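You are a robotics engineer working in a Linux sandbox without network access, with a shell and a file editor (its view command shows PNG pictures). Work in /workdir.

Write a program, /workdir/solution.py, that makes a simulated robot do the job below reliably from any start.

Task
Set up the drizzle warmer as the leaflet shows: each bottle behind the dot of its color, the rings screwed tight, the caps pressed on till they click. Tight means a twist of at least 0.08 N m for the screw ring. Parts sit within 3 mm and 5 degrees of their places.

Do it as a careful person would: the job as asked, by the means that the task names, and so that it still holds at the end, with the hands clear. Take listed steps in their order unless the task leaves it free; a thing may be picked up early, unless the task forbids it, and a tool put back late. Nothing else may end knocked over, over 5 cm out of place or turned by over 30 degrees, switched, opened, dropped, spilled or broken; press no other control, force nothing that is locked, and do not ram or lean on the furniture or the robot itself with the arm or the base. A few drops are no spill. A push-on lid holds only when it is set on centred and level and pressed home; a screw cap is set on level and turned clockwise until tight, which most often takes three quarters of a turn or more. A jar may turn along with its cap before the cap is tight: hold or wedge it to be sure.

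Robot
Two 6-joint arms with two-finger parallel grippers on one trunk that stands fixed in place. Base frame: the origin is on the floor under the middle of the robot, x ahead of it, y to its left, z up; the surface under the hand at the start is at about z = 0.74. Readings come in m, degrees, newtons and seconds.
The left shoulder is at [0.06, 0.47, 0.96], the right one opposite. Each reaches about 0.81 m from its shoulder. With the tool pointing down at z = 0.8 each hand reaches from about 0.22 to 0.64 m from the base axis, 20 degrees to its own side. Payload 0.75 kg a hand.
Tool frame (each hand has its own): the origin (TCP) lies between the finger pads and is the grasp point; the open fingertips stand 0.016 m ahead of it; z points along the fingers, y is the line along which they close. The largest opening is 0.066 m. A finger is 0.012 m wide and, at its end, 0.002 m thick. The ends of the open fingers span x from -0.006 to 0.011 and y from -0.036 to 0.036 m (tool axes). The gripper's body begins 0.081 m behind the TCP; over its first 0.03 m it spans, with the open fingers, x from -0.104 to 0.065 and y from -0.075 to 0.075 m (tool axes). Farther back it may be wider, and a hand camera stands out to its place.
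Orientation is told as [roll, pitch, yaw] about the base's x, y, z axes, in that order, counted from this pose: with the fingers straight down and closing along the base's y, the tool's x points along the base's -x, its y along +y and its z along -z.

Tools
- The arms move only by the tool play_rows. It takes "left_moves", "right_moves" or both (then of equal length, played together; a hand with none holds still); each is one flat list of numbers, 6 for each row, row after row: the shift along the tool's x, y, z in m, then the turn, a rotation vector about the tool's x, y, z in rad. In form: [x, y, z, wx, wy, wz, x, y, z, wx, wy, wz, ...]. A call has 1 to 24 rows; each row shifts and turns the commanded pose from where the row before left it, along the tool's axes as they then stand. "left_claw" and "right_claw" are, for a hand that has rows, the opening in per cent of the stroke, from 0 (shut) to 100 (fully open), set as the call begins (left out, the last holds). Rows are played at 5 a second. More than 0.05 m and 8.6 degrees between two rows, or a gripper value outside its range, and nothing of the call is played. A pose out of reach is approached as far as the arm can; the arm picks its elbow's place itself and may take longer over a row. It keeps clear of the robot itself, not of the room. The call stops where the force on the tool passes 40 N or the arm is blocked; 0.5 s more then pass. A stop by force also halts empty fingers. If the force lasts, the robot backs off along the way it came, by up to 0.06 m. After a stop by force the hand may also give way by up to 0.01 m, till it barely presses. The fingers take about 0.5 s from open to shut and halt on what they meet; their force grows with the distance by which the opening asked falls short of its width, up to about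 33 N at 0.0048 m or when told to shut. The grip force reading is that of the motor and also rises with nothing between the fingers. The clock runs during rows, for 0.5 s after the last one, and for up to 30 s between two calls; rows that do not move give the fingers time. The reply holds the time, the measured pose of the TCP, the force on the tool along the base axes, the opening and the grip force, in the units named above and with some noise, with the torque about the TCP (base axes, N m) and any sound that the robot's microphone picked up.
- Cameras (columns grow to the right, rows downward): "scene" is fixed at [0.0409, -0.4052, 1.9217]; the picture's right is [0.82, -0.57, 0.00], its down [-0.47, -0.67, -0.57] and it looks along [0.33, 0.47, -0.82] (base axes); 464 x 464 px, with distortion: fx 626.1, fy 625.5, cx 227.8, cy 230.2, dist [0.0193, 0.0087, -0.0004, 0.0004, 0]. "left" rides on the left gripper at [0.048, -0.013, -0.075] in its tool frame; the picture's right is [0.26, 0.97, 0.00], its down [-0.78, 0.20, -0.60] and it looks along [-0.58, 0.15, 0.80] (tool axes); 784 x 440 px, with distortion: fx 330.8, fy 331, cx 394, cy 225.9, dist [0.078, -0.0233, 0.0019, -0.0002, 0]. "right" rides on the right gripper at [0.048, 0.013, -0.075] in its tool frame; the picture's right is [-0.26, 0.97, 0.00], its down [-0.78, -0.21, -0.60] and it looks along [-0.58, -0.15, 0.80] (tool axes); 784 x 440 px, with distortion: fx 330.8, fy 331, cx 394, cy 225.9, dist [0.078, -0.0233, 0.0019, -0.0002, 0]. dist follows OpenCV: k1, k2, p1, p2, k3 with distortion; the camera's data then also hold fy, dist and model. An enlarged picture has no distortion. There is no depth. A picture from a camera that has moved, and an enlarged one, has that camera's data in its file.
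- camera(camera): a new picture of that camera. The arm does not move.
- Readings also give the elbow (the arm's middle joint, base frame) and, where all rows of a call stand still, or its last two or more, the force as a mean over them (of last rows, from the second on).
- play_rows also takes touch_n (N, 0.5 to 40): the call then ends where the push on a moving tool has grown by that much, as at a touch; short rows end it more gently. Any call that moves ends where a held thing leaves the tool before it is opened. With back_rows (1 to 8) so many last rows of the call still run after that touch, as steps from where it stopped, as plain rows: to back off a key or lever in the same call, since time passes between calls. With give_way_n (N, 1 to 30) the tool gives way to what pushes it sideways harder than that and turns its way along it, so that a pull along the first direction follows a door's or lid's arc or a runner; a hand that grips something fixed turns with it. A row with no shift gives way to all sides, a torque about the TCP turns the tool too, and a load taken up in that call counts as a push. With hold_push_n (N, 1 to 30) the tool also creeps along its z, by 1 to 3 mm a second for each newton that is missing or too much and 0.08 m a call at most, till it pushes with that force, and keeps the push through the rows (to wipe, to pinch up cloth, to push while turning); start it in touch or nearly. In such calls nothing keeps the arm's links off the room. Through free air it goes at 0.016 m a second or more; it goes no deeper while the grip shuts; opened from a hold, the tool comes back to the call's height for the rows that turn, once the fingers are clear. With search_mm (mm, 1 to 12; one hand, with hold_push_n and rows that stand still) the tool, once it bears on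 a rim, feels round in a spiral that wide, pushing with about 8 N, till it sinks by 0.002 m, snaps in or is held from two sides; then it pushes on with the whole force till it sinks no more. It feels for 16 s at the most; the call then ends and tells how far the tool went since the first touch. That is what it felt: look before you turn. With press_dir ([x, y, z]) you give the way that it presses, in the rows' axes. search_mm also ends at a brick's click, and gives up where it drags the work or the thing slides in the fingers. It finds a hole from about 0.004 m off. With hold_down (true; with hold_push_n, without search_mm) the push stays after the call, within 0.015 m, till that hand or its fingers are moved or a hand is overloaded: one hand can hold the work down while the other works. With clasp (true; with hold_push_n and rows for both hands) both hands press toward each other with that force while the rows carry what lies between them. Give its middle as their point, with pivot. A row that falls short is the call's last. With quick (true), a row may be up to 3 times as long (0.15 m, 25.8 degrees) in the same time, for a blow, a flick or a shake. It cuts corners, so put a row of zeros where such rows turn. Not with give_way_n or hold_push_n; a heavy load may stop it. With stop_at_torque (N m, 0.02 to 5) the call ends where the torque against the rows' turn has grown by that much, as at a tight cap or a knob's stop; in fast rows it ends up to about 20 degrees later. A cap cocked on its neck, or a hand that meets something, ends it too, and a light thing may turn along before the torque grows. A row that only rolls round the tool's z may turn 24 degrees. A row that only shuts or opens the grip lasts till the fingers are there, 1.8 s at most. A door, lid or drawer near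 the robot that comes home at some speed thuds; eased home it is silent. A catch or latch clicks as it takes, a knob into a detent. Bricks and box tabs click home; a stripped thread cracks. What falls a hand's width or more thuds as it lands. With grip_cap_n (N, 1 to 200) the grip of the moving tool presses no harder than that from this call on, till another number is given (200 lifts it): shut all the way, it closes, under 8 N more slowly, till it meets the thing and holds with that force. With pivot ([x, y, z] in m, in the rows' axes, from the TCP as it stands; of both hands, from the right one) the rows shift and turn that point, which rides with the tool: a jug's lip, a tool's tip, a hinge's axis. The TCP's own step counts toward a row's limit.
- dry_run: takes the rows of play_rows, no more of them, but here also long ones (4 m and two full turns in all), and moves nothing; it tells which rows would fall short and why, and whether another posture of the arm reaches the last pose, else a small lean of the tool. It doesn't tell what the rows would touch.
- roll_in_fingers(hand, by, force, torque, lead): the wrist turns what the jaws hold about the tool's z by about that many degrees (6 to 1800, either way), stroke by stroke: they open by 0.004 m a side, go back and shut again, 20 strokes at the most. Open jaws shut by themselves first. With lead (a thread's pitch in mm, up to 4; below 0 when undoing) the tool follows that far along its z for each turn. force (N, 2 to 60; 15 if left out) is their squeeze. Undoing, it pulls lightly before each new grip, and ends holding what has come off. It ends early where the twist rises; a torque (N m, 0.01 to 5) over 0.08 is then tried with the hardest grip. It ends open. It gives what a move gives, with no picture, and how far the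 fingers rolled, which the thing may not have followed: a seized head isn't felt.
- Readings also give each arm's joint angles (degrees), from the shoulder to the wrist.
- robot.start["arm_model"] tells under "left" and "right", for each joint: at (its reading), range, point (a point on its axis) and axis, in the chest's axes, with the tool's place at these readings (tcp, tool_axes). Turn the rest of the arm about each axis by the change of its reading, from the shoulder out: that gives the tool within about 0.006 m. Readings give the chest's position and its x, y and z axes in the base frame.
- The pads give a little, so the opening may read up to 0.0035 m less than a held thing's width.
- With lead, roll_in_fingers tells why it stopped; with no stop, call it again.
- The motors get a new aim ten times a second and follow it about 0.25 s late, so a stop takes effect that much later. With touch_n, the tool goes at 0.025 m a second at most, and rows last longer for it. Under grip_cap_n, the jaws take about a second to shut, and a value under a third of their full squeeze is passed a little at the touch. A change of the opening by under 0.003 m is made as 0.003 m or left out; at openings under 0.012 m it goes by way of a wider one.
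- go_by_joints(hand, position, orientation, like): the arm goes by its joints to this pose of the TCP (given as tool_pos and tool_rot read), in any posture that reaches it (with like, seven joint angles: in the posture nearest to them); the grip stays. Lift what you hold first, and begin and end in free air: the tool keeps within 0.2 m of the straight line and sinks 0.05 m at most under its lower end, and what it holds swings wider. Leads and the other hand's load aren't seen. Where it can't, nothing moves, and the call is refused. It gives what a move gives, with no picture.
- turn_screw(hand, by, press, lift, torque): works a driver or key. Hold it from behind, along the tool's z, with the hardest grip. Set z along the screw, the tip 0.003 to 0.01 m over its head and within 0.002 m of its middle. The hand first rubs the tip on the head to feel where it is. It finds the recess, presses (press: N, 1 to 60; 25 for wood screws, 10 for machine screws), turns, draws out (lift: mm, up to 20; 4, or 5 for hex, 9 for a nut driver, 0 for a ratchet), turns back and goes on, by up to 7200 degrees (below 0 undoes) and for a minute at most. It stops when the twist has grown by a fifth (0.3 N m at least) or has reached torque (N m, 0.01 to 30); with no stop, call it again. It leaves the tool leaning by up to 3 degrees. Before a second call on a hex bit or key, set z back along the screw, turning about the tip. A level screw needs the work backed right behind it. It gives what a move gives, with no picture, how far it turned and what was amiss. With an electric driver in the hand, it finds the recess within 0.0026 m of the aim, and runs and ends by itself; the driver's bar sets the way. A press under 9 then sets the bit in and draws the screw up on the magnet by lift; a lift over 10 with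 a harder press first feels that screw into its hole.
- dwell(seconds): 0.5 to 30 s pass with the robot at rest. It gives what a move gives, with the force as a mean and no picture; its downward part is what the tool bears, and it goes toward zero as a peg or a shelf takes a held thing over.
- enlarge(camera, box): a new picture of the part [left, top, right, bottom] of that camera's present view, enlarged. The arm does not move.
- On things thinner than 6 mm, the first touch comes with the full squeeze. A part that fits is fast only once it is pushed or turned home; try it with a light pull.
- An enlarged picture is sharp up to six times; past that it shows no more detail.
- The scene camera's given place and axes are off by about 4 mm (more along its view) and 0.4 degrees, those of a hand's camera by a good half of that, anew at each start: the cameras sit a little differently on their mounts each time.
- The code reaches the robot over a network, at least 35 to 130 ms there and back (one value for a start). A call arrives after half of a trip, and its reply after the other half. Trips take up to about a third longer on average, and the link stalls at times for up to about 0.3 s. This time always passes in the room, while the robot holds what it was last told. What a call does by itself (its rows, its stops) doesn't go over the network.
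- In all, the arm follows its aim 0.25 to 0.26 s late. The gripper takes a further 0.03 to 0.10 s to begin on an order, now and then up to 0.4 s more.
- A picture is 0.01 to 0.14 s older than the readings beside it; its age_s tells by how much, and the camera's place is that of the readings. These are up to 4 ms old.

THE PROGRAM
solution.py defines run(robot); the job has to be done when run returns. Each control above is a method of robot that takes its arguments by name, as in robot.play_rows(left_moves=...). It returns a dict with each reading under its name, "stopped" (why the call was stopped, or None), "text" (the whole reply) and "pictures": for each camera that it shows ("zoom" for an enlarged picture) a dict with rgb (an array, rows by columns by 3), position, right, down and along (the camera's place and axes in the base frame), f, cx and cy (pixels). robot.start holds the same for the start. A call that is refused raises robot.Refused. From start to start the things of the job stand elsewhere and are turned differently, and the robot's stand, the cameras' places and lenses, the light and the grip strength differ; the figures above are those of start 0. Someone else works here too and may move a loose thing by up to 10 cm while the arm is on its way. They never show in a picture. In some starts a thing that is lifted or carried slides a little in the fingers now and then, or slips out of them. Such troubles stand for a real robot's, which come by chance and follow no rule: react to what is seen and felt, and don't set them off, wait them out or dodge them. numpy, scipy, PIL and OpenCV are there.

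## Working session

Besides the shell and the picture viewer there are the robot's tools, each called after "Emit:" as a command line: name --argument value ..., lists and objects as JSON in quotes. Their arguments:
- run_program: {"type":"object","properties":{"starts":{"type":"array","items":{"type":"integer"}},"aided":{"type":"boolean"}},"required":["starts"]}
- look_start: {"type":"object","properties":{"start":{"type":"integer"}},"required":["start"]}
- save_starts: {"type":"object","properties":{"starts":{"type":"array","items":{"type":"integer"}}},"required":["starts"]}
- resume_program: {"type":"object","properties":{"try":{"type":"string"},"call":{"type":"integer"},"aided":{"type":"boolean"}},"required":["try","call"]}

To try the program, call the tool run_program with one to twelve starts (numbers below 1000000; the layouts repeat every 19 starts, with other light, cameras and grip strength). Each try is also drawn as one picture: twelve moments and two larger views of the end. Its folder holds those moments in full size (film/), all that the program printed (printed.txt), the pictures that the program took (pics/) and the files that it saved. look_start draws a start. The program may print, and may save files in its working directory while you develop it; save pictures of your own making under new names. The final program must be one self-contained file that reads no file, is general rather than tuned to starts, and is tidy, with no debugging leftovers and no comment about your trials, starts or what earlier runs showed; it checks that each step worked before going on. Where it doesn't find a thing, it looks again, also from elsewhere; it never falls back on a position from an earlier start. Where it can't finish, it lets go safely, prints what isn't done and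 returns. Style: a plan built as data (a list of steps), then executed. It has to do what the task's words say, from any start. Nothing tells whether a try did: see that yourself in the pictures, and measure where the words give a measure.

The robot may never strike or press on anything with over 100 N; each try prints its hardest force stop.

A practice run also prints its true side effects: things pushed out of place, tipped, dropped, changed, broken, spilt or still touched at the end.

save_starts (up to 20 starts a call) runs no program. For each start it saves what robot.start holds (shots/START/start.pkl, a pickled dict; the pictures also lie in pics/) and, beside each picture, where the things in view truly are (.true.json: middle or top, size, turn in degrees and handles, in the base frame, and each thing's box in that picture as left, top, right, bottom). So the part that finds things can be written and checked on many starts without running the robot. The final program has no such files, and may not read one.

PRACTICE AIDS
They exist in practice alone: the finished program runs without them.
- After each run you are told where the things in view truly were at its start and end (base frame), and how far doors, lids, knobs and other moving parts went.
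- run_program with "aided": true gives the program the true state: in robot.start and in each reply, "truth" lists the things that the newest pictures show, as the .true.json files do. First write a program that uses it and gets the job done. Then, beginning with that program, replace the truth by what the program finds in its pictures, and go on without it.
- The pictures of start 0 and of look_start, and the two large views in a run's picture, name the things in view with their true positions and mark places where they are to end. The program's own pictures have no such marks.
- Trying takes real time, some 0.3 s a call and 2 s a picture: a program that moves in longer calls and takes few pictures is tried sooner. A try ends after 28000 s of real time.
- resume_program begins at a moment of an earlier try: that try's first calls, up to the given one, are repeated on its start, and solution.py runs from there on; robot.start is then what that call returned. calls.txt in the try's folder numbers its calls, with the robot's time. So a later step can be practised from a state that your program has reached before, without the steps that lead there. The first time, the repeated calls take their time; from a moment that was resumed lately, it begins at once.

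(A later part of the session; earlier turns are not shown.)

```bash
cd /workdir && cp solution.py tmp/solution_final_candidate2.py && rm -rf tmp/src_086 && cp -r src tmp/src_086
```

```text
(no output)
```

Emit:
run_program --starts '[571,573,574,591,604]'

```text
start 571: the program ran to its end; ended at 2342 s after 1772 calls; force stops 0; side effects: none; picture: runs/086_start571/film.png
truly, at the start (base frame, m): drizzle warmer middle [0.51, 0.149, 0.765], turned -88.0 degrees; warmer liner middle [0.372, 0.159, 0.763], turned -96.0 degrees; warmer cover middle [0.271, 0.209, 0.746], turned -96.0 degrees; pink candy bottle middle [0.472, 0.351, 0.795], turned -108.0 degrees; piping nozzle middle [0.468, -0.203, 0.756], turned 176.0 degrees; white candy bottle middle [0.34, 0.375, 0.795], turned -75.0 degrees; piping nozzle middle [0.383, -0.192, 0.756], turned 160.0 degrees; chocolate bottle middle [0.422, 0.469, 0.795], turned -71.0 degrees; piping nozzle middle [0.231, -0.075, 0.756], turned -128.0 degrees; blue candy bottle middle [0.246, 0.475, 0.795], turned -81.0 degrees; piping nozzle middle [0.392, -0.02, 0.756], turned -103.0 degrees; candy thermometer middle [0.396, 0.54, 0.749], turned -129.0 degrees; screw ring middle [0.3, -0.038, 0.747], turned -67.0 degrees; tip cap middle [0.35, -0.051, 0.749], turned -113.0 degrees; screw ring middle [0.272, 0.026, 0.747], turned 178.0 degrees; tip cap middle [0.382, -0.086, 0.749], turned -82.0 degrees
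truly, at the end (base frame, m): drizzle warmer middle [0.51, 0.149, 0.765], turned -88.0 degrees; warmer liner middle [0.523, 0.149, 0.779], turned -88.0 degrees; warmer cover middle [0.523, 0.149, 0.8], turned -89.0 degrees; pink candy bottle middle [0.521, 0.233, 0.815], turned -88.0 degrees; piping nozzle middle [0.524, 0.066, 0.878], turned -119.0 degrees; white candy bottle middle [0.522, 0.177, 0.815], turned -88.0 degrees; piping nozzle middle [0.524, 0.122, 0.878], turned -153.0 degrees; chocolate bottle middle [0.524, 0.122, 0.815], turned -89.0 degrees; piping nozzle middle [0.522, 0.177, 0.878], turned 23.0 degrees; blue candy bottle middle [0.524, 0.066, 0.815], turned -179.0 degrees; piping nozzle middle [0.522, 0.233, 0.878], turned -84.0 degrees; candy thermometer middle [0.527, 0.015, 0.796], turned 122.0 degrees; screw ring middle [0.522, 0.177, 0.86], turned -69.0 degrees; tip cap middle [0.522, 0.233, 0.896], turned -81.0 degrees; screw ring middle [0.521, 0.233, 0.86], turned 146.0 degrees; tip cap middle [0.522, 0.177, 0.896], turned -50.0 degrees
The warmer is set up.

start 573: the program ran to its end; ended at 2354 s after 1766 calls; force stops 0; side effects: none; picture: runs/086_start573/film.png
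truly, at the start (base frame, m): drizzle warmer middle [0.504, 0.161, 0.765], turned -87.0 degrees; warmer liner middle [0.34, 0.18, 0.763], turned -90.0 degrees; warmer cover middle [0.258, 0.206, 0.746], turned -89.0 degrees; pink candy bottle middle [0.363, 0.337, 0.795], turned -97.0 degrees; piping nozzle middle [0.623, -0.107, 0.756], turned -135.0 degrees; white candy bottle middle [0.369, 0.402, 0.795], turned -102.0 degrees; piping nozzle middle [0.556, -0.162, 0.756], turned 92.0 degrees; chocolate bottle middle [0.265, 0.396, 0.795], turned -123.0 degrees; piping nozzle middle [0.263, -0.194, 0.756], turned 126.0 degrees; blue candy bottle middle [0.288, 0.514, 0.795], turned -74.0 degrees; piping nozzle middle [0.308, 0.019, 0.756], turned -26.0 degrees; candy thermometer middle [0.498, 0.51, 0.749], turned 142.0 degrees; screw ring middle [0.266, -0.106, 0.747], turned -88.0 degrees; tip cap middle [0.36, -0.108, 0.749], turned -81.0 degrees; screw ring middle [0.315, -0.045, 0.747], turned -79.0 degrees; tip cap middle [0.461, -0.049, 0.749], turned -82.0 degrees
truly, at the end (base frame, m): drizzle warmer middle [0.504, 0.161, 0.765], turned -87.0 degrees; warmer liner middle [0.517, 0.161, 0.779], turned -87.0 degrees; warmer cover middle [0.518, 0.162, 0.8], turned 93.0 degrees; pink candy bottle middle [0.514, 0.245, 0.815], turned -87.0 degrees; piping nozzle middle [0.522, 0.077, 0.878], turned -118.0 degrees; white candy bottle middle [0.516, 0.189, 0.815], turned -88.0 degrees; piping nozzle middle [0.518, 0.133, 0.878], turned 174.0 degrees; chocolate bottle middle [0.518, 0.133, 0.815], turned -177.0 degrees; piping nozzle middle [0.516, 0.189, 0.878], turned -166.0 degrees; blue candy bottle middle [0.522, 0.077, 0.815], turned -177.0 degrees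; piping nozzle middle [0.514, 0.245, 0.878], turned 0.0 degrees; candy thermometer middle [0.525, 0.028, 0.796], turned 123.0 degrees; screw ring middle [0.518, 0.133, 0.86], turned -32.0 degrees; tip cap middle [0.518, 0.133, 0.896], turned -58.0 degrees; screw ring middle [0.514, 0.245, 0.86], turned -71.0 degrees; tip cap middle [0.516, 0.189, 0.896], turned -79.0 degrees
cap pressed onto bottle 1: the cap is not where it was
The warmer is set up.

start 574: the program ran to its end; ended at 3669 s after 2615 calls; force stops 0; side effects: none; picture: runs/086_start574/film.png
truly, at the start (base frame, m): drizzle warmer middle [0.513, 0.25, 0.765], turned -78.0 degrees; warmer liner middle [0.362, 0.186, 0.763], turned 96.0 degrees; warmer cover middle [0.279, 0.254, 0.746], turned -89.0 degrees; pink candy bottle middle [0.384, 0.441, 0.795], turned -68.0 degrees; piping nozzle middle [0.494, 0.019, 0.756], turned 176.0 degrees; white candy bottle middle [0.32, 0.439, 0.795], turned -69.0 degrees; piping nozzle middle [0.588, -0.019, 0.756], turned 173.0 degrees; chocolate bottle middle [0.46, 0.575, 0.795], turned -88.0 degrees; piping nozzle middle [0.316, 0.037, 0.756], turned -47.0 degrees; blue candy bottle middle [0.407, 0.516, 0.795], turned -87.0 degrees; piping nozzle middle [0.238, 0.038, 0.756], turned 89.0 degrees; candy thermometer middle [0.53, 0.552, 0.749], turned 168.0 degrees; screw ring middle [0.258, -0.054, 0.747], turned -83.0 degrees; tip cap middle [0.297, -0.115, 0.749], turned -54.0 degrees; screw ring middle [0.338, -0.047, 0.747], turned 27.0 degrees; tip cap middle [0.366, 0.038, 0.747], turned 119.0 degrees
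truly, at the end (base frame, m): drizzle warmer middle [0.512, 0.251, 0.765], turned -78.0 degrees; warmer liner middle [0.526, 0.253, 0.779], turned 102.0 degrees; warmer cover middle [0.526, 0.253, 0.8], turned -78.0 degrees; pink candy bottle middle [0.509, 0.335, 0.815], turned -78.0 degrees; piping nozzle middle [0.542, 0.171, 0.878], turned -172.0 degrees; white candy bottle middle [0.521, 0.28, 0.815], turned -77.0 degrees; piping nozzle middle [0.521, 0.28, 0.878], turned -157.0 degrees; chocolate bottle middle [0.532, 0.225, 0.815], turned -168.0 degrees; piping nozzle middle [0.51, 0.335, 0.878], turned -5.0 degrees; blue candy bottle middle [0.542, 0.171, 0.815], turned -168.0 degrees; piping nozzle middle [0.532, 0.226, 0.878], turned 132.0 degrees; candy thermometer middle [0.275, 0.049, 0.754], turned 167.0 degrees; screw ring middle [0.521, 0.28, 0.86], turned 41.0 degrees; tip cap middle [0.521, 0.28, 0.896], turned -12.0 degrees; screw ring middle [0.509, 0.335, 0.86], turned 46.0 degrees; tip cap middle [0.542, 0.171, 0.896], turned -140.0 degrees
bottle behind dot 4: the bottle slipped out of the fingers
nozzle onto bottle 2: the nozzle is not where it was
thermometer into its hole: the fingers did not close on the thermometer
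thermometer into its hole: a thermometer is nowhere to be seen
thermometer into its hole: a thermometer is nowhere to be seen
thermometer into its hole: a thermometer is nowhere to be seen
thermometer into its hole: a thermometer is nowhere to be seen
thermometer into its hole: a thermometer is nowhere to be seen
Not done: thermometer into its hole; see that all bottles stand upright

start 591: the program ran to its end; ended at 2824 s after 2027 calls; force stops 0; side effects: none; picture: runs/086_start591/film.png
truly, at the start (base frame, m): drizzle warmer middle [0.611, 0.174, 0.765], turned -103.0 degrees; warmer liner middle [0.474, 0.207, 0.763], turned -93.0 degrees; warmer cover middle [0.361, 0.216, 0.746], turned -84.0 degrees; pink candy bottle middle [0.512, 0.404, 0.795], turned -82.0 degrees; piping nozzle middle [0.544, -0.175, 0.756], turned 97.0 degrees; white candy bottle middle [0.416, 0.409, 0.795], turned -77.0 degrees; piping nozzle middle [0.329, -0.038, 0.756], turned 142.0 degrees; chocolate bottle middle [0.457, 0.471, 0.795], turned -85.0 degrees; piping nozzle middle [0.443, 0.052, 0.756], turned -176.0 degrees; blue candy bottle middle [0.337, 0.392, 0.795], turned -88.0 degrees; piping nozzle middle [0.652, -0.077, 0.756], turned -81.0 degrees; candy thermometer middle [0.43, 0.535, 0.749], turned -72.0 degrees; screw ring middle [0.357, 0.022, 0.747], turned -79.0 degrees; tip cap middle [0.486, -0.209, 0.749], turned -74.0 degrees; screw ring middle [0.414, -0.035, 0.747], turned -79.0 degrees; tip cap middle [0.448, -0.17, 0.749], turned -90.0 degrees
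truly, at the end (base frame, m): drizzle warmer middle [0.611, 0.174, 0.765], turned -103.0 degrees; warmer liner middle [0.624, 0.17, 0.779], turned -103.0 degrees; warmer cover middle [0.625, 0.17, 0.8], turned -103.0 degrees; pink candy bottle middle [0.644, 0.252, 0.815], turned -103.0 degrees; piping nozzle middle [0.618, 0.143, 0.878], turned 167.0 degrees; white candy bottle middle [0.631, 0.197, 0.815], turned -103.0 degrees; piping nozzle middle [0.631, 0.198, 0.878], turned -165.0 degrees; chocolate bottle middle [0.618, 0.143, 0.815], turned -102.0 degrees; piping nozzle middle [0.643, 0.253, 0.878], turned -169.0 degrees; blue candy bottle middle [0.605, 0.088, 0.815], turned -13.0 degrees; piping nozzle middle [0.605, 0.087, 0.878], turned -101.0 degrees; candy thermometer middle [0.594, 0.038, 0.796], turned 110.0 degrees; screw ring middle [0.644, 0.252, 0.86], turned -62.0 degrees; tip cap middle [0.631, 0.198, 0.896], turned -42.0 degrees; screw ring middle [0.631, 0.197, 0.86], turned -65.0 degrees; tip cap middle [0.643, 0.253, 0.896], turned -43.0 degrees
The warmer is set up.

start 604: the program ran to its end; ended at 3307 s after 2508 calls; force stops 0; side effects: none; picture: runs/086_start604/film.png
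truly, at the start (base frame, m): drizzle warmer middle [0.62, 0.199, 0.765], turned -80.0 degrees; warmer liner middle [0.477, 0.127, 0.763], turned -80.0 degrees; warmer cover middle [0.386, 0.117, 0.746], turned -90.0 degrees; pink candy bottle middle [0.493, 0.369, 0.795], turned -79.0 degrees; piping nozzle middle [0.572, -0.194, 0.756], turned 138.0 degrees; white candy bottle middle [0.342, 0.339, 0.795], turned -23.0 degrees; piping nozzle middle [0.586, -0.04, 0.756], turned -52.0 degrees; chocolate bottle middle [0.494, 0.519, 0.795], turned -119.0 degrees; piping nozzle middle [0.394, -0.032, 0.756], turned 96.0 degrees; blue candy bottle middle [0.36, 0.478, 0.795], turned -52.0 degrees; piping nozzle middle [0.363, -0.21, 0.756], turned 8.0 degrees; candy thermometer middle [0.688, 0.469, 0.749], turned 65.0 degrees; screw ring middle [0.371, -0.1, 0.747], turned -68.0 degrees; tip cap middle [0.456, -0.112, 0.749], turned -89.0 degrees; screw ring middle [0.455, -0.059, 0.747], turned -97.0 degrees; tip cap middle [0.498, -0.208, 0.749], turned -101.0 degrees
truly, at the end (base frame, m): drizzle warmer middle [0.62, 0.2, 0.765], turned -81.0 degrees; warmer liner middle [0.634, 0.202, 0.779], turned -81.0 degrees; warmer cover middle [0.634, 0.202, 0.8], turned -81.0 degrees; pink candy bottle middle [0.621, 0.285, 0.815], turned -81.0 degrees; piping nozzle middle [0.638, 0.175, 0.878], turned -171.0 degrees; white candy bottle middle [0.63, 0.23, 0.815], turned 10.0 degrees; piping nozzle middle [0.645, 0.119, 0.878], turned -50.0 degrees; chocolate bottle middle [0.638, 0.174, 0.815], turned -171.0 degrees; piping nozzle middle [0.621, 0.286, 0.878], turned 131.0 degrees; blue candy bottle middle [0.646, 0.12, 0.815], turned 102.0 degrees; piping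 nozzle middle [0.63, 0.23, 0.878], turned 37.0 degrees; candy thermometer middle [0.655, 0.068, 0.796], turned 69.0 degrees; screw ring middle [0.621, 0.285, 0.86], turned -44.0 degrees; tip cap middle [0.63, 0.23, 0.896], turned -38.0 degrees; screw ring middle [0.63, 0.23, 0.86], turned -112.0 degrees; tip cap middle [0.621, 0.286, 0.896], turned -40.0 degrees
liner into the well: the liner is not where it was
bottle behind dot 4: the bottle slipped out of the fingers
bottle behind dot 4: the bottle slipped out of the fingers
The warmer is set up.
```

```bash
cd /workdir; ls runs/086_start574 | head; ls runs/086_start574/pics | wc -l; ls runs/086_start574/pics | tail -5; wc -l runs/086_start574/calls.txt; tail -3 runs/086_start574/calls.txt | cut -c1-300; sed -n '/^PROBE/,/^$/p' src/27_parts.py; sed -n '/Kind("thermometer"/,/^$/p' src/27_parts.py
```

```text
calls.txt
film
film.png
pics
printed.txt
solution.py
790
959_zoom.png
972_zoom.json
972_zoom.png
994_zoom.json
994_zoom.png
2615 runs/086_start574/calls.txt
2613 3664.9 s play_rows
2614 3666.8 s play_rows
2615 3669.1 s go_by_joints
PROBE_HOLE = (135, 0)
# Heights of the parts' feet: on the warmer, above the table; on a bottle, above the bottle's foot.
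WARMER_TOP, LINER_SEAT, COVER_SEAT, BOTTLE_SEAT, PROBE_SEAT = np.array([50, 16, 53.5, 20, 16]) * MM
NOZZLE_SEAT, RING_START, RING_SEAT, CAP_SEAT = np.array([102, 98.8, 93, 126.7]) * MM

PROBE = Shape(
    Loft([(66, 4), (68.3, 14.4), (79.3, 14.4), (80.5, 13)], rims={1: ANY, 2: ANY, 3: ANY}, limbs={1: ANY}),
    Loft([(0, 0.5), (3, 2), (66, 2)], limbs={0: ANY, 1: ANY}))
STAND = Shape(
    Loft([(0, 25, 25, 1), (42, 25, 25, 1)], rims={1: ANY}),
    Loft([(10, 2.6), (42, 2.6)], hollow=True, rims={1: DARK_IN}))

    Kind("thermometer", PROBE, 1, 0, 0.6, [(79.3, 1.4)], [Grip(69, 28.8, 128, slack=7)], pitch=20),
    Kind("nozzle", NOZZLE, 4, 0, 0.6, [UPRIGHT, (105, 12.1)],
         [Grip(5, 19, 158), Grip(24, 8, 53, cost=3, makeshift=True)]))}
```

View /workdir/runs/086_start574/film.png

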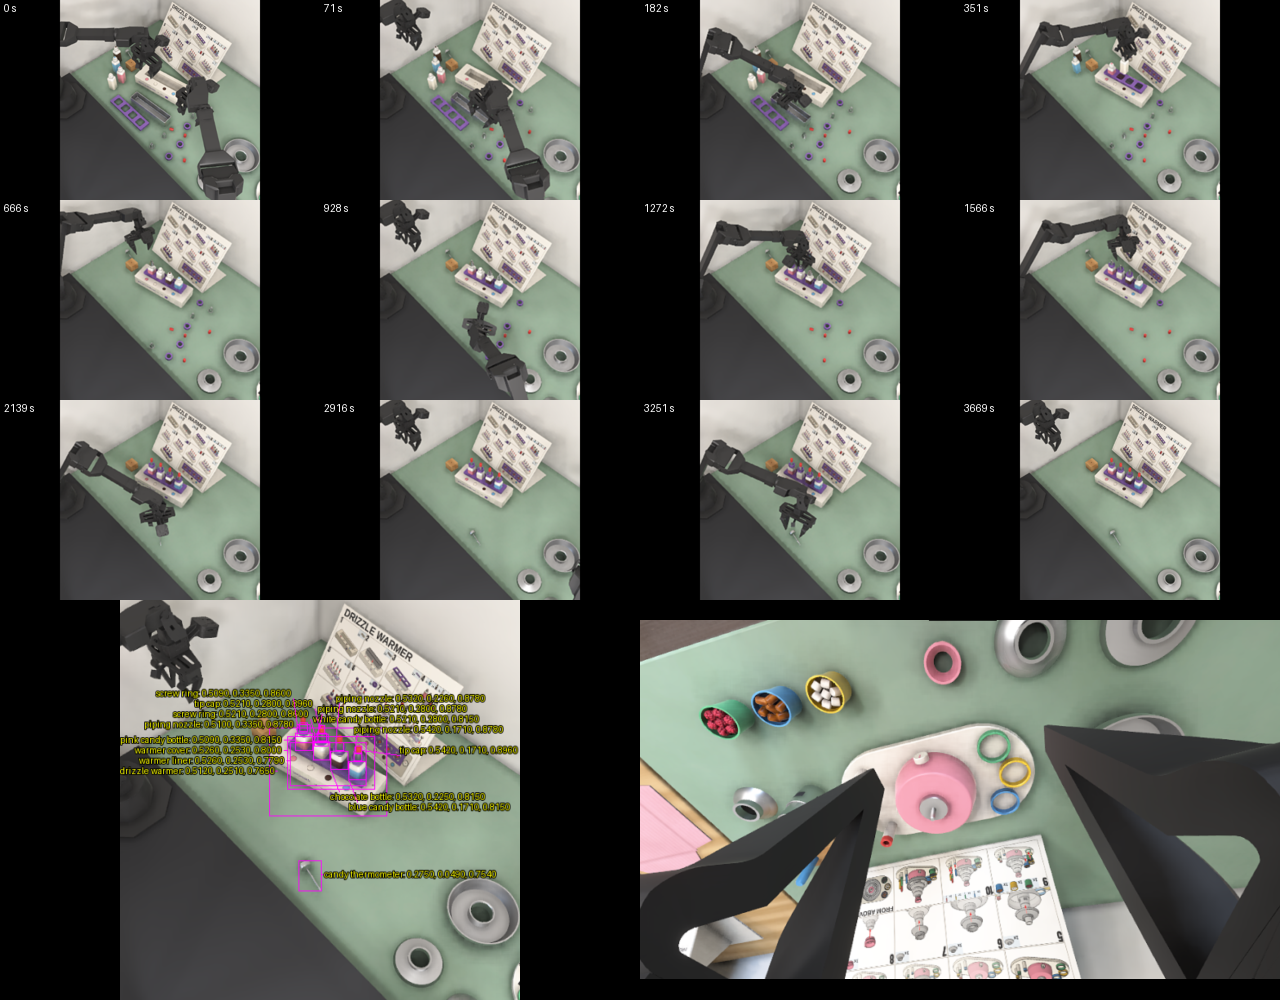

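```bash
cd /workdir && sed -n 58,175p src/27_parts.py; cat src/46_find.py
```

```text
def opening_for(width):
    return min(width + SLACK, STROKE)


class Grip:
    """Where the fingers take a part (mm, degrees): `height` above its foot and `aside` from its middle, where it
    is `width` wide; their tips reach `depth` beyond. The tool may face `facings` in the part's frame, pitch about
    its closing line by up to `pitch`, and lean across that line by `leans`; the fingers open by `slack`.
    A `makeshift` serves only to move the part. What is pinched by a thin wall comes into line with the fingers.
    """

    def __init__(self, height, width, pitch, facings=ALL_ROUND, leans=(0,), aside=0, cost=0.0, makeshift=False,
                 slack=12, depth=2):
        self.height, self.width, self.aside, self.depth = np.array([height, width, aside, depth]) * MM
        self.opening, self.pinch = min(self.width + slack * MM, STROKE), width < 4
        self.pitches = np.arange(-(pitch // PITCH_STEP), pitch // PITCH_STEP + 1) * PITCH_STEP
        self.facings, self.leans, self.cost, self.makeshift = facings, leans, cost, makeshift


class Hold:
    """A grip at one facing, lean and pitch; `tool` is the tool's pose in the part's frame."""

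    def __init__(self, grip, facing, lean, pitch):
        self.grip, self.facing, self.pitch = grip, facing * DEG, pitch * DEG
        axes = turn(X * lean * DEG) @ turn(-Y * self.pitch) @ DOWN
        tips = Y * grip.aside + Z * (grip.height + (2 + 4 * abs(np.sin(self.pitch))) * MM) + axes[:, 2] * grip.depth
        self.tool = flat(0, 0, 0, self.facing) @ frame(tips - axes @ FINGERTIP, axes)
        self.cost = grip.cost + grip.pinch * (lean / 25) ** 2


class Kind:
    """A sort of part.

    period: the turn about its axis after which it looks the same (0 if round);
    sure: the support from which a sighting needs no closer look;
    rests: the ways it can lie on the table, as (lean of its axis, height of its origin);
    tint: how its colour differs from the table's; marks: points on it (mm) that help to calibrate;
    pitch: the one at which it is best held for putting it in place.
    Holds that differ only by the part's symmetry form a family. Its neighbours differ by a pitch step,
    and it is `shut` into another one if the part turns as the fingers close.
    """

    def __init__(self, name, shape, count, period, sure, rests, grips=(), tint=None, marks=(), pitch=0):
        self.name, self.shape, self.count, self.period, self.sure = name, shape, count, period * DEG, sure
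        self.tint, self.marks, self.pitch = tint, np.array(marks) * MM, pitch * DEG
        self.rests = [frame((-np.sin(lean * DEG) * shape.height / 2, 0, lift * MM), turn(Y * lean * DEG))
                      for lean, lift in rests]
        self.holds, members = [], {}
        for grip in grips:
            for facing, lean, pitch in itertools.product(grip.facings, grip.leans, grip.pitches):
                members.setdefault((grip, facing % period if period else 0, lean, pitch), []).append(len(self.holds))
                self.holds.append(Hold(grip, facing, lean, pitch))
        self.tools = np.array([hold.tool for hold in self.holds])
        self.openings = np.array([hold.grip.opening for hold in self.holds])
        self.families = np.array(list(members.values()))
        order = {family: index for index, family in enumerate(members)}
        self.neighbours = np.array([[order.get((*family[:3], family[3] + step * PITCH_STEP), index)
                                     for step in (0, -1, 1)]
                                    for family, index in order.items()])
        self.shut = np.array([order[grip, facing, 0 if grip.pinch else lean, pitch]
                              for grip, facing, lean, pitch in order])


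UPRIGHT, ALONG, ACROSS = (0, 0), (0, 180), (90, 270)
PURPLE, RED = unit(np.array([[1, -6, 5], [9, -5, -4.0]]))
KINDS = {kind.name: kind for kind in (
    Kind("warmer", WARMER, 1, 360, 0.4, [UPRIGHT], marks=[(x, y, 50) for x in (-100, 100) for y in (-46, 26)]),
    Kind("cover", COVER, 1, 180, 0.55, [UPRIGHT], [Grip(3, 58, 45, ALONG), Grip(5, 18.4, 38, ACROSS, cost=2)],
         PURPLE, [(-84, 0, 12), (84, 0, 12)]),
    Kind("liner", LINER, 1, 180, 0.72, [UPRIGHT],
         [Grip(28, 50, 45, ALONG), Grip(37, 50, 45, ALONG, cost=2),
          *[Grip(26, 2.5, 23, ACROSS, aside=aside, cost=5, slack=20) for aside in (-113.6, 113.6)],
          *[Grip(34, 2.5, 30, ALONG, range(-45, 46, 15), aside, 4, True, 24) for aside in (-23.6, 23.6)]]),
    Kind("stand", STAND, 1, 90, 0.6, [UPRIGHT]),
    Kind("bottle", BOTTLE, 4, 90, 0.44, [UPRIGHT, (90, 18)],
         [Grip(90, 24.4, 90, ALL_ROUND[::2]),
          *[Grip(height, 36, 143, ALONG + ACROSS, cost=cost, makeshift=True, depth=8)
            for height, cost in ((42, 0), (16, 2))]],
         marks=[(0, 0, 85)]),
    Kind("ring", RING, 4, 0, 0.55, [UPRIGHT, (90, 16.4), (180, 14)],
         [Grip(4, 32.8, 180), Grip(7, 32.8, 53, cost=2, makeshift=True),
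          *[Grip(6, 9, 45, aside=aside, cost=6, makeshift=True) for aside in (-12, 12)]], PURPLE, [(0, 0, 11)]),
    Kind("cap", CAP, 4, 0, 0.7, [UPRIGHT, (90, 7), (180, 19)],
         [Grip(5, 14, 180), Grip(7.5, 19, 0, leans=(-90, 90), cost=2, makeshift=True)], RED),
    Kind("thermometer", PROBE, 1, 0, 0.6, [(79.3, 1.4)], [Grip(69, 28.8, 128, slack=7)], pitch=20),
    Kind("nozzle", NOZZLE, 4, 0, 0.6, [UPRIGHT, (105, 12.1)],
         [Grip(5, 19, 158), Grip(24, 8, 53, cost=3, makeshift=True)]))}

# One finger in the tool frame (mm), with y counted outward from its tip.
FINGER_PIECES = [np.array([[-0.9, 0, 16.3], [9.4, 0, 16.5], [9.4, 2, 16.5], [-0.9, 2, 16.3],
                           [-24, 6.3, -48], [20.3, 5.4, -38], [20.3, 24.4, -38], [-24, 30, -48]]),
                 np.array([(x, y, z) for x, z in ((15, -37), (26, -45), (28, -51), (25, -57), (20, -71),
                                                  (-31, -71), (-30, -50)) for y in (6, 30)])]
FINGER_PLANES = [ConvexHull(piece * MM).equations for piece in FINGER_PIECES]
FINGER_EDGES = [([9.38, 0, 16.51], [-0.87, -0.16, 16.2], Z),
                ([-0.87, -0.16, 16.2], [-15.22, 3.78, -23.8], -X),
                ([9.19, 2.89, 14.56], [14.97, 14.44, -13.44], X)]


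class Fingertips:
    """The edges that the open fingers show against the room."""
    radius, long = 0.04, False

    @staticmethod
    def edges(eye, spacing):
        return [(*line_samples(*((np.array([start, end]) * MM + Y * STROKE / 2) * [1, side, 1]), out, spacing), DARK_IN)
                for start, end, out in FINGER_EDGES for side in (1, -1)]

    @staticmethod
    def hides(points, eye):
        return np.zeros(len(points), bool)


FINGERTIPS = Fingertips()




# ---------------------------------------------------------------------------------------------
# Finding things
# ---------------------------------------------------------------------------------------------

SEEN = 0.62
BODY_LENGTH = 76 * MM


class Thing:
    """A part of the kit.

    `support` tells how well its outline was seen, `slot` which dot it belongs to, `seat` where it is being put.
    """

    def __init__(self, kind, pose, support=1.0):
        self.kind, self.pose, self.support = kind, pose, support
        self.slot, self.seat, self.placed, self.lost = None, None, False, False

    @property
    def points(self):
        return apply(self.pose, self.kind.shape.surface)

    @property
    def middle(self):
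        return apply(self.pose, Z * self.kind.shape.height / 2)

    @property
    def solid(self):
        return LINER_HULL if self.kind.shape is LINER else self.kind.shape, self.pose

    @property
    def at_rest(self):
        """Whether it lies flat on the table."""
        return any(abs(self.pose[2, 2] - rest[2, 2]) < 0.03 and abs(self.pose[2, 3] - TABLE - rest[2, 3]) < 3 * MM
                   for rest in self.kind.rests)

    def shown_by(self, fit):
        """Whether a fit shows the thing; a weak one counts only right where the thing is expected."""
        return fit.support > self.kind.sure * (SEEN if norm((fit.pose - self.pose)[:3, 3]) < 3.5 * MM else 0.85)

    def covers(self, points, margin=0.0):
        """Whether points lie over the thing's bounding box, grown by a margin."""
        shape, offset = self.kind.shape, (np.asarray(points) - self.middle) * [1, 1, 0]
        if lean_of(self.pose) % np.pi < 20 * DEG and not self.kind.period:
            return np.linalg.norm(offset, axis=-1) < shape.radius + margin
        return np.all(abs(offset @ self.pose[:3, :3]) < np.r_[shape.half, shape.height / 2] + margin, axis=-1)


def best_views(views, point, count, steep=0.0):
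    """The views that show a point largest and most steeply."""
    def worth(view):
        shown = view.shows(point, 10) and not view.behind_fingers(point[None])[0]
        rise = unit(view.eye - point)[2]
        return shown * (rise > steep) * min(view.scale(point), 3000) * rise ** 2
    return [view for view in sorted(views, key=worth, reverse=True)[:count] if worth(view) > 0]


def on_table(thing, shift):
    """Freedoms of a thing that rests on the table, `shift` mm from where it is thought to be."""
    shape, standing = thing.kind.shape, abs(thing.pose[2, 2]) > 0.9
    spin = 0 if standing and not thing.kind.period else 0.08 * shift / max(shape.radius, shape.height / 2)
    return freedoms((shift, shift, 0.3), (0, 0, spin), lever=-thing.pose[:3, 2] * shape.height / 2)


def anyhow(thing, shift):
    """Freedoms of a thing that may lie in any way, `shift` mm from where it is thought to be."""
    shape, axes = thing.kind.shape, thing.pose[:3, :3]
    levers = np.hypot([shape.half[1], shape.half[0], shape.half[0]], shape.height / 4)
    spins = shift * MM / DEG / levers * [1, 1, bool(thing.kind.period)]
    return freedoms([shift] * 3, spins, axes, -axes[:, 2] * shape.height * (1 if shape.long else 0.5))


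def righted(thing, views):
    """A thing's pose; for a cap whose dark mouth shows at the wrong end, that pose turned end for end."""
    if thing.kind.name != "cap":
        return thing.pose
    votes, circle = 0.0, np.c_[np.cos(AROUND), np.sin(AROUND), np.zeros(len(AROUND))][::6]
    for view, (level, way) in itertools.product(views, ((0, -1), (CAP.height, 1))):
        end = apply(thing.pose, Z * level)
        facing = way * unit(view.eye - end) @ thing.pose[:3, 2]
        if facing > 0.35 and view.shows(end, 10) and not view.behind_fingers(end[None])[0]:
            inner, outer = (np.median(view.colours_at(apply(thing.pose, Z * level + circle * radius)).mean(1))
                            for radius in (2 * MM, 5.4 * MM))
            votes += way * facing * min(view.scale(end) / 2000, 1) * (np.clip(outer - inner, 0, 0.6) - 0.3)
    return thing.pose @ frame(Z * CAP.height, turn(Y * np.pi)) if votes > 0.04 else thing.pose


def solids_round(thing, things):
    """The other things that may hide some of this one."""
    return [other.solid for other in things
            if other is not thing and other.covers(thing.middle, thing.kind.shape.radius + 0.04)]


class Search:
    """Looks for things on a patch of the table by matching their outlines as seen from above."""

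    def __init__(self, views, grid):
        self.views, self.grid, self.fields = views, grid, {}
        self.close = grid.cell < MM
        self.bare, self.seen = bare_map(views, grid)
        self.open = grid.grown((self.bare < 0.9) & (self.seen > 0.2), 8 * MM)
        self.ruled_out = np.zeros(grid.shape, bool)

    def rule_out(self, cells):
        self.ruled_out |= cells
        self.open &= ~cells

    def field(self, level, blur):
        if level not in self.fields:
            self.fields[level] = edge_field(self.views, self.grid, TABLE + level * 3 * MM)
        field = self.fields[level] * ~self.ruled_out
        return blur * (cv2.GaussianBlur(field.real, (0, 0), 0.7 * blur)
                       + 1j * cv2.GaussianBlur(field.imag, (0, 0), 0.7 * blur))

    def guesses(self, kind, rest):
        """Yields the poses at which the outline of a kind, resting this way, matches; the best come first."""
        shape, grid = kind.shape, self.grid
        eye = apply(inverse(rest), [1e-4, 1e-4, 5])
        edges = shape.edges(eye, 1.5 * MM)
        points, tangents = (np.vstack([edge[k] for edge in edges]) for k in (0, 1))
        shown = np.nonzero(~shape.hides(points, eye) & (abs(tangents @ rest[2, :3]) < 0.8))[0]
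        shown = shown[np.linspace(0, len(shown) - 1, min(len(shown), 70)).astype(int)]
        points, angles = apply(rest, points[shown]), heading((tangents[shown] @ rest[:3, :3].T).T)
        levels, level = np.unique(np.rint(points[:, 2] / (3 * MM)).astype(int), return_inverse=True)
        stride = 3 if shape.long else 2 if shape.height > 0.05 else 1
        period = kind.period if abs(rest[2, 2]) > 0.9 else 2 * np.pi
        reach = np.linalg.norm(points[:, :2], axis=1).max()
        pad = int(reach / grid.cell) + 2
        fields = np.array([np.pad(self.field(k, stride), pad) for k in levels], np.complex64)
        rows, columns = np.nonzero(self.open[::stride, ::stride])
        centres = (rows * stride + pad) * fields.shape[2] + columns * stride + pad
        yaws = np.linspace(0, period, int(period * reach / (1.5 * (stride + 0.5) * grid.cell)) + 1, endpoint=False)
        scores = np.zeros((len(yaws), len(centres)), np.float32)
        for score, yaw in zip(scores, yaws):
            steps = np.rint(points @ turn(Z * yaw).T / grid.cell).astype(int)
            for k, (dx, dy, _), angle in zip(level, steps, angles + yaw):
                score -= (fields[k].take(centres + dy * fields.shape[2] + dx) * np.complex64(np.exp(-2j * angle))).real
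        best = scores.max(0, initial=0)
        while best.max(initial=0) > 0.02 * len(points):
            k = best.argmax()
            yaw = yaws[scores[:, k].argmax()]
            yield flat(*grid.floor[rows[k] * stride, columns[k] * stride], yaw) @ rest
            near = np.hypot(rows - rows[k], columns - columns[k]) * stride * grid.cell < 0.7 * shape.half.min()
            scores[np.ix_(abs(wrap(yaws - yaw)) < (45 * DEG if self.close else np.inf), near)] = 0
            best[near] = scores[:, near].max(0)

    def tint_share(self, kind, pose):
        """How much of a thing's surface has the colour of its kind."""
        if kind.tint is None:
            return 1.0
        points = apply(pose, kind.shape.surface)
        points = points[points[:, 2] > points[:, 2].max() - 3 * MM]
        shares = []
        for view in best_views(self.views, points.mean(0), 4):
            tint = view.colours_at(points) - view.arm.table_tint
            tint -= tint.mean(1, keepdims=True)
            shares.append(np.mean((unit(tint) @ kind.tint > 0.93) & (np.linalg.norm(tint, axis=1) > 0.18)))
        return np.median(shares) if shares else 0.0

    def fitted(self, guess, known):
        """The thing that fits the views best near a guess."""
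        views, shape = best_views(self.views, guess.middle, 5), guess.kind.shape
        for _ in range(2):
            fit = Fit(shape, guess.pose, views, on_table(guess, 1.5), solids_round(guess, known),
                      shape.long or self.close)
            guess = Thing(guess.kind, righted(Thing(guess.kind, fit.pose), views), fit.support)
            if guess.pose is fit.pose:
                break
        return guess

    def find(self, kind, known, count, rests=None):
        """Up to `count` things of a kind that are not among the known ones, the likeliest first."""
        for thing in known:
            self.rule_out(self.grid.under(thing, 4 * MM))
        fits, guesses = [], [self.guesses(kind, rest) for rest in rests or kind.rests]
        spare = 3 if kind.shape.long or kind.tint is not None and not self.close else 8
        for _ in range(1 if self.close else 5):
            fits += [self.fitted(Thing(kind, pose), known) for rest in guesses
                     for pose in itertools.islice(rest, count + spare)
                     if self.tint_share(kind, pose) > 0.25]
            found = []
            for thing in sorted(fits, key=lambda thing: -thing.support):
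                if not any(other.covers(thing.middle, 3 * MM) for other in found):
                    found.append(thing)
            if sum(thing.support > kind.sure for thing in found) >= count:
                break
        return found[:count]


def propped_poses(pose):
    """Poses of a bottle that seems to lie like this, either way round, but rests with its neck on something."""
    twins = pose, pose @ frame(Z * BODY_LENGTH, turn(X * np.pi))
    return [swung(twin, np.r_[twin[:2, 3], TABLE], np.cross(twin[:3, 2], Z) * tilt * DEG)
            for twin in twins for tilt in range(10, 61, 10) if lean_of(pose) > 45 * DEG]


def straight_edges(view):
    """The rays to both ends of every long straight edge in a picture."""
    grey = cv2.cvtColor(view.rgb, cv2.COLOR_RGB2GRAY)
    ends = cv2.createLineSegmentDetector().detect(grey)[0].reshape(-1, 2, 2)
    u, v = np.clip(ends.mean(1), 0, view.size - 1).astype(int).T
    lengths = np.linalg.norm(ends[:, 0] - ends[:, 1], axis=1) * ~view.fingers[v, u]
    return view.rays(ends[np.argsort(-lengths)[:40]]).reshape(-1, 2, 3)


def poses_on_lines(views, near):
    """Poses with their x axis along an edge that two views may share, low over the table and near a point."""
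    lines = []
    for (view, rays), (other, others) in itertools.combinations(zip(views, map(straight_edges, views)), 2):
        planes = np.cross(others[:, 0], others[:, 1])
        spans = (planes @ (other.eye - view.eye))[:, None, None] / np.einsum("pk,nek->pne", planes, rays)
        lines.extend((view.eye + spans[..., None] * rays).reshape(-1, 2, 3))
    middles, runs = np.mean(lines, axis=1), np.diff(lines, axis=1)[:, 0]
    along = unit(runs)
    across = unit(np.cross(Z, along))
    poses = np.tile(np.eye(4), (len(lines), 1, 1))
    poses[:, :3] = np.stack([along, across, np.cross(along, across), middles], axis=2)
    return poses[(abs(middles[:, 2] - TABLE - 0.065) < 0.065) & (abs(along[:, 2]) < 0.45)
                 & (np.linalg.norm(middles - near, axis=1) < 0.2) & (np.linalg.norm(runs, axis=1) < 0.25)]


def best_matching(poses, samples, views, count):
    """The poses that lay most edge samples (as Shape.edges gives them) on edges; no two are alike."""
    points, tangents, outward, cue = samples
    scores = []
    for some in np.array_split(poses, len(poses) // 2000 + 1):
        at, ahead, out = (np.einsum("pij,nj->pni", some[:, :3, :3], points + 1e-4 * step) + some[:, None, :3, 3]
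                          for step in (0, tangents, outward))
        total, seen = 0, len(points) / 2
        for view in views:
            spots = view.project(at)
            normals = (view.project(ahead) - spots)[..., ::-1] * [-1, 1]
            normals *= np.sign(((view.project(out) - spots) * normals).sum(-1, keepdims=True))
            bins = np.rint(heading(np.moveaxis(normals, -1, 0)) * BINS / (2 * np.pi)).astype(int) % BINS
            u, v = np.moveaxis(np.clip(np.rint(spots), 0, view.size - 1).astype(int), -1, 0)
            shown = view.shows(at, 3) & ~view.fingers[v, u] & (((view.eye - at) * some[:, None, :3, 2]).sum(-1) > 0)
            total, seen = total + (edge_maps(view, cue, 1, 1)[bins, v, u] * shown).sum(1), seen + shown.sum(1)
        scores.extend(total / seen)
    places = np.sort(np.einsum("pij,nj->pni", poses[:, :3], np.c_[points, np.ones(len(points))]), axis=1)
    left, best = np.argsort(scores)[::-1], []
    while len(left) and len(best) < count:
        best.append(poses[left[0]])
        left = left[abs(places[left] - places[left[0]]).max((1, 2)) > 3 * MM]
    return np.array(best).reshape(-1, 4, 4)


def slanted_poses(shape, views, near, solids):
    """Where a long part may lie at any slant: first one side of its rim is matched, then the other, then its ends.

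    Poses that would put the part into the table or into one of the `solids` are passed over.
    """
    rim = shape.edges(Z, 10 * MM)[0]
    x, y = rim[0][:, :2].T
    side, middle = frame(-rim[0][y.argmax()] * [0, 1, 1]), (abs(x) < 0.06)
    section = np.array([(0, way * shape.half[1], level * shape.height, 1)
                        for way in (-1, 0, 1) for level in (0, 0.5, 1)]).T
    poses = poses_on_lines(views, near) @ side
    poses = np.vstack([poses, poses @ inverse(side) @ flat(0, 0, 0, np.pi) @ side])
    rolls = [inverse(side) @ frame(axes=turn(X * roll * DEG)) @ side for roll in range(-100, 101, 4)]
    slides = [frame(X * step * MM) for step in range(-110, 111, 2)]
    for changes, wanted, body, count in (([np.eye(4)], middle & (y > 0), section[:, -1:], 60),
                                         (rolls, middle, section, 12),
                                         (slides, abs(y) < 1, section, 8)):
        poses = (poses[:, None] @ np.array(changes)).reshape(-1, 4, 4)
        poses = poses[(poses @ body)[:, 2].min(1) > TABLE - 4 * MM]
        for solid, place in solids:
            poses = poses[~solid.contains((inverse(place) @ poses @ body)[:, :3].transpose(0, 2, 1), 4 * MM).any(1)]
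        poses = best_matching(poses, (*(part[wanted] for part in rim[:3]), rim[3]), views, count)
    return list(poses)
```

```bash
cd /workdir && sed -n '/# -- looking closer/,$p' src/60_world.py; sed -n '/# -- thermometer/,/# -- the finished/p' src/70_job.py; ls runs/086_start574/pics | grep png | sort -n | awk -F_ '$1>1650' | tr '\n' ' ' | cut -c1-2500
```

```text
    # -- looking closer

    def examine(self, point, radius, count=3, arms=None):
        """Views of the surroundings of a point, from directions as different as can be reached."""
        best = None
        for arm in arms or [arm for arm in self.arms if not arm.load]:
            terrain = self.terrain(arm=arm if arms else None)
            turns = np.array([hand_pose(np.zeros(3), yaw * DEG, tilt * DEG)
                              for yaw in range(0, 360, 15) for tilt in (-18, -3, 12, 27)] * 3)
            spans = np.repeat([0.14 + radius, 0.2 + radius, 0.28 + radius], len(turns) // 3)
            cameras = turns @ arm.mount
            rays = cameras[:, :3, 2]
            poses = turns.copy()
            poses[:, :3, 3] = point - rays * spans[:, None] - cameras[:, :3, 3]
            costs = strain(arm, poses) + misgivings(arm, poses) + 12 * spans + 4 * np.maximum(0.7 + rays[:, 2], 0)
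            fine = np.isfinite(costs)
            if fine.any():
                sight = point - rays[fine, None] * np.linspace(0.045, 0.2, 20)[:, None]
                costs[fine] += np.where(terrain.room(arm, poses[fine], STROKE) > 13 * MM, 0, np.inf)
                costs[fine] += 4 * (terrain.gaps(sight).min(1) < 5 * MM)
            chosen, total = [], 0.0
            for _ in range(count):
                apart = np.arccos(np.clip((rays @ rays[chosen].T).max(1, initial=0), -1, 1))
                worth = 6 * np.minimum(apart, 1) - costs
                chosen.append(worth.argmax())
                total += worth.max()
            if np.isfinite(total) and (best is None or total > best[0]):
                best = (total, arm, sorted(poses[chosen], key=lambda pose: arm.joints(pose)[5]))
        if best is None:
            raise Setback("no camera can be brought near enough")
        _, arm, poses = best
        views = []
        for pose in poses:
            arm.shunned.append(pose)
            self.travel(arm, pose)
            arm.shunned.pop()
            if arm.opening < STROKE - 3 * MM:
                arm.grip(STROKE)
            views.append(arm.look(point, radius))
        return views

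    def sightings(self, thing, views, grid, count):
        """Where a thing may be, the likeliest first: on the table or, after a fall, on or against the warmer."""
        kind, others, middle = thing.kind, self.others(thing), grid.floor.mean((0, 1))
        found = self.search(views, grid).find(kind, others, count)
        if kind.holds and not (found and found[0].support > kind.sure):
            poses = []
            if kind.shape.long:
                poses = slanted_poses(kind.shape, views, middle, [other.solid for other in others])
            if kind.shape is BOTTLE and found:
                poses = [Fit(BOTTLE, pose, views, anyhow(Thing(kind, pose), 3.5)).pose
                         for pose in propped_poses(found[0].pose)]
            strays = []
            for stray in (Thing(kind, pose) for pose in [*poses, thing.seat] if pose is not None):
                fit = Fit(kind.shape, stray.pose, views, anyhow(stray, 1.5), solids_round(stray, others))
                strays.append(Thing(kind, fit.pose, fit.support - 0.05))
            if not kind.shape.long:
                search = Search(views, grid)
                search.rule_out(~grid.under(self.all("warmer")[0], kind.shape.radius))
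                strays += search.find(kind, [other for other in others if not other.kind.shape.long], 1,
                                      [shifted(rest, Z * ledge) for rest in kind.rests for ledge in LEDGES])
            found += sorted(strays, key=lambda stray: -stray.support)[:1]
        return sorted((guess for guess in found if guess.support > SEEN * kind.sure), key=lambda guess: -guess.support)

    def inspect(self, thing, point):
        """Looks for a thing close round a point; notes its pose and returns True if it is there."""
        shape = thing.kind.shape
        radius = max(shape.radius, shape.height / 2) + 18 * MM
        for _ in range(3):
            grid = Grid(point - radius, point + radius, AREA.cell if shape.long else 0.7 * MM)
            found = self.sightings(thing, self.examine(point, radius, 4), grid, 1)
            if not found or found[0].support < SEEN * thing.kind.sure + 0.05:
                break
            point, last = found[0].middle, point
            if norm(point - last) < 0.5 * radius:
                self.relocate(thing, found[0].pose)
                thing.support = 1.0
                return True
        return False

    def others(self, thing):
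        return [other for other in self.things if other is not thing and not other.lost
                and not (other.placed and thing.kind.name == "warmer")]

    def relocate(self, thing, pose):
        """Notes a thing's new pose; what is set up in the warmer goes along with it."""
        if thing.kind.name == "warmer":
            for other in self.things:
                if other.placed:
                    other.pose = pose @ inverse(thing.pose) @ other.pose
        thing.pose, thing.lost = pose, False

    def find_again(self, thing):
        """Looks for a thing where it was, then round about, then all over the table."""
        last, shape = thing.middle, thing.kind.shape
        thing.lost = True
        ground = Terrain(self.clutter, self.others(thing), self.wall).layers[(*AREA.cells(last), 0)] * MM
        last[2] = min(last[2], TABLE + ground + shape.height / 2)
        if self.inspect(thing, last):
            return
        reach = 0.12 + max(shape.radius, shape.height / 2)
        for wide in (False, True):
            if wide:
                guesses = self.search(self.photograph(), AREA).find(thing.kind, self.others(thing), 3)
            else:
                views = self.examine(np.r_[last[:2], TABLE], 0.13, 5)
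                guesses = self.sightings(thing, views, Grid(last - reach, last + reach, AREA.cell), 3)
            if any(guess.support > SEEN * thing.kind.sure and self.inspect(thing, guess.middle) for guess in guesses):
                return
        raise Setback(f"a {thing.kind.name} is nowhere to be seen")

    def find_lost(self):
        for thing in self.things:
            if thing.lost:
                self.find_again(thing)

    def free_spots(self, thing, terrain, count):
        """Places to which a thing at the origin may be shifted with room round it; those within easy reach first."""
        outline = Grid((-0.15, -0.15), (0.15, 0.15), AREA.cell).under(thing, 18 * MM).astype(np.float32)
        free = (self.table & (terrain.layers[..., 0] == 0)).astype(np.float32)
        room = cv2.filter2D(free, -1, outline, borderType=cv2.BORDER_CONSTANT) > outline.sum() - 0.5
        spots = AREA.floor[room][::7]
        middle = np.c_[np.full(len(spots), 0.34), np.clip(spots[:, 1], -0.02, 0.06)]
        chosen = []
        spots = spots[np.argsort(np.linalg.norm((spots[:, :2] - middle) * [1, 0.6], axis=1))]
        while len(spots) and len(chosen) < count:
            chosen.append(spots[0])
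            spots = spots[np.linalg.norm(spots - spots[0], axis=1) > 0.06]
        return chosen

    def stations(self, thing):
        """Choices for every place and way in which a thing may be set down in between."""
        kind, terrain = thing.kind, self.terrain([thing])
        standing = [rest for rest in kind.rests if rest[2, 2] > 0.9]
        lying = [rest for rest in kind.rests if abs(rest[2, 2]) < 0.9 and thing.pose[2, 2] < 0.9]
        yaws = np.arange(0, 2 * np.pi, 15 * DEG)
        rests = [flat(0, 0, 0, yaw) @ rest
                 for some, turns in ((standing, yaws[:12 if kind.shape.long else 1]), (lying, yaws[::2]))
                 for rest in some for yaw in turns]
        return [Choices(self.arms, kind, shifted(rest, spot), terrain, 0.04) for rest in rests
                for spot in self.free_spots(Thing(kind, rest), terrain, 5 if kind.shape.long else 16)]

    def best_move(self, things, seat, rise, bearers=()):
        """The cheapest first move that brings one of some like things toward a seat."""
        kind = things[0].kind
        finish = Choices(self.arms, kind, seat, self.terrain([*things, *bearers]), rise)
        starts = [Choices(self.arms, kind, thing.pose, self.terrain([thing, *self.under(thing)]), 0.05, 24 * DEG)
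                  for thing in things]
        moves = [route(self.arms, thing, start, finish) for thing, start in zip(things, starts)]
        least = 3 * finish.cost.min() + HOP_COST
        if min(move.cost for move in moves) > least:
            easiest = int(np.argmin([start.cost.min() + 3 * lean_of(thing.pose)
                                     for thing, start in zip(things, starts)]))
            moves.append(route(self.arms, things[easiest], starts[easiest], finish, self.stations(things[easiest])))
        return min(moves, key=lambda move: move.cost)

    def clearing_move(self, thing, later):
        """The move that brings a thing to the front, if the things `later` would get in the way of it."""
        now = Choices(self.arms, thing.kind, thing.pose, self.terrain([thing]), 0.05)
        then = Choices(self.arms, thing.kind, thing.pose, self.terrain([thing, *self.all("bottle")], more=later), 0.05)
        if then.cost.min() > now.cost.min() + HOP_COST / 2:
            stations = self.stations(thing)
            return route(self.arms, thing, now, min(stations, key=lambda s: s.cost[0].min()), stations, False)


    # -- thermometer

    def aim_at_hole(self, arm):
        """Looks at the held thermometer and at its hole; returns the pose of the hole's mouth."""
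        warmer = self.sight_from_beside(arm, "warmer", self.one("warmer").pose @ PROBE_MOUTH, Z * 0.02)
        view = arm.look((warmer @ PROBE_MOUTH)[:3, 3], 20 * MM)
        fit = Fit(MOUTH, warmer, [view], freedoms((1, 1, 0.2)), self.solids())
        mouth = (fit.pose if fit.support > 0.6 else warmer) @ PROBE_MOUTH
        self.world.travel(arm, arm.load.tool_for(raised(mouth, 0.02)))
        return mouth

    def put_thermometer(self):
        """Where the hand has no room to take it all the way down, the stem slides the last bit by itself."""
        world, depth, probes = self.world, WARMER_TOP - PROBE_SEAT, self.world.all("thermometer")
        if self.in_place(probes[0], raised(PROBE_MOUTH, -depth)):
            return
        for early in np.array([0, 8, 16]) * MM:
            goal = raised(self.one("warmer").pose @ PROBE_MOUTH, early - depth)
            if Choices(world.arms, probes[0].kind, goal, world.terrain(probes), 0.045 - early).cost.min() < 8:
                break
        arm = bring(world, probes, goal, 0.045 - early)
        for aims in PECKS:
            mouth = self.aim_at_hole(arm)
            seat = raised(mouth, -depth)
            for aim in aims:
                set_on(arm, mouth, 6 * MM, aim)
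                if short_of(arm, mouth) < -2.2 * MM:
                    arm.lower(arm.load.tool_for(raised(seat, early or -3 * MM)), arm.load.hold[:3, 3], 6 * MM, 6 * MM)
                    break
                arm.lift(0.012)
                check_hold(arm)
            if seated(arm, seat, early + 2.5 * MM):
                probe = self.finish(arm, seat)
                views = world.examine(probe.middle + Z * 0.02, 0.04)
                check_seat(probe, Fit(PROBE, seat, views, freedoms((1, 1, 3), (2, 2, 0)), self.solids([probe])))
                return
            arm.lift(0.02 - short_of(arm, mouth))
        raise Setback("the thermometer does not go into its hole")

    # -- the finished row
1663_zoom.png 1682_zoom.png 1687_zoom.png 1692_zoom.png 1697_zoom.png 1702_zoom.png 1707_zoom.png 1712_zoom.png 1716_zoom.png 1720_zoom.png 1725_zoom.png 1730_zoom.png 1736_zoom.png 1741_zoom.png 1747_left.png 1750_left.png 1753_left.png 1756_left.png 1759_left.png 1762_left.png 1765_left.png 1768_left.png 1771_left.png 1774_left.png 1777_left.png 1780_left.png 1783_left.png 1786_left.png 1793_right.png 1796_right.png 1799_right.png 1802_right.png 1805_right.png 1808_right.png 1811_right.png 1814_right.png 1819_zoom.png 1825_zoom.png 1830_zoom.png 1835_zoom.png 1841_zoom.png 1844_zoom.png 1847_zoom.png 1850_zoom.png 1855_zoom.png 1860_zoom.png 1864_zoom.png 1867_zoom.png 1876_zoom.png 1881_zoom.png 1886_zoom.png 1891_zoom.png 1896_zoom.png 1901_zoom.png 1907_zoom.png 1911_zoom.png 1915_zoom.png 1920_zoom.png 1925_zoom.png 1930_zoom.png 1935_zoom.png 1940_zoom.png 1943_zoom.png 1946_zoom.png 1950_zoom.png 1956_left.png 1959_left.png 1962_left.png 1965_left.png 1968_left.png 1971_left.png 1974_left.png 1977_left.png 1980_left.png 1983_left.png 1986_left.png 1989_left.png 1992_left.png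 1995_left.png 2002_right.png 2005_right.png 2008_right.png 2012_right.png 2015_right.png 2018_right.png 2021_right.png 2024_right.png 2029_zoom.png 2034_zoom.png 2039_zoom.png 2044_zoom.png 2050_zoom.png 2055_zoom.png 2059_zoom.png 2064_zoom.png 2069_zoom.png 2074_zoom.png 2078_zoom.png 2081_zoom.png 2090_zoom.png 2096_zoom.png 2101_zoom.png 2106_zoom.png 2111_zoom.png 2116_zoom.png 2121_zoom.png 2125_zoom.png 2129_zoom.png 2134_zoom.png 2139_zoom.png 2144_zoom.png 2149_zoom.png 2155_left.png 2158_left.png 2161_left.png 2164_left.png 2167_left.png 2170_left.png 2173_left.png 2176_left.png 2179_left.png 2182_left.png 2185_left.png 2188_left.png 2191_left.png 2194_left.png 2202_right.png 2205_right.png 2208_right.png 2211_right.png 2214_right.png 2217_right.png 2220_right.png 2223_right.png 2228_zoom.png 2233_zoom.png 2238_zoom.png 2243_zoom.png 2249_zoom.png 2252_zoom.png 2255_zoom.png 2258_zoom.png 2263_zoom.png 2268_zoom.png 2272_zoom.png 2277_zoom.png 2286_zoom.png 2291_zoom.png 2296_zoom.png 2302_zoom.png 2307_zoom.png 2312_zoom.png 2317_zoom.png 2321_zoom.png 2325_zoom.png 2330_zoom.png 2335_zoom.png 2340_zoom.png 2345_zoom.png 2351_left.png 2354_left.png 2357_left.png 2360_left.png 2363_left.png 2366_left.png 2369_left.png 2372_left.png 2375_left.png 2378_left.png 2381_left.png 2384_left.png 2387_left.png 2390_left.png 2397_right.png 2400_right.png 2403_right.png 2406_righ
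```

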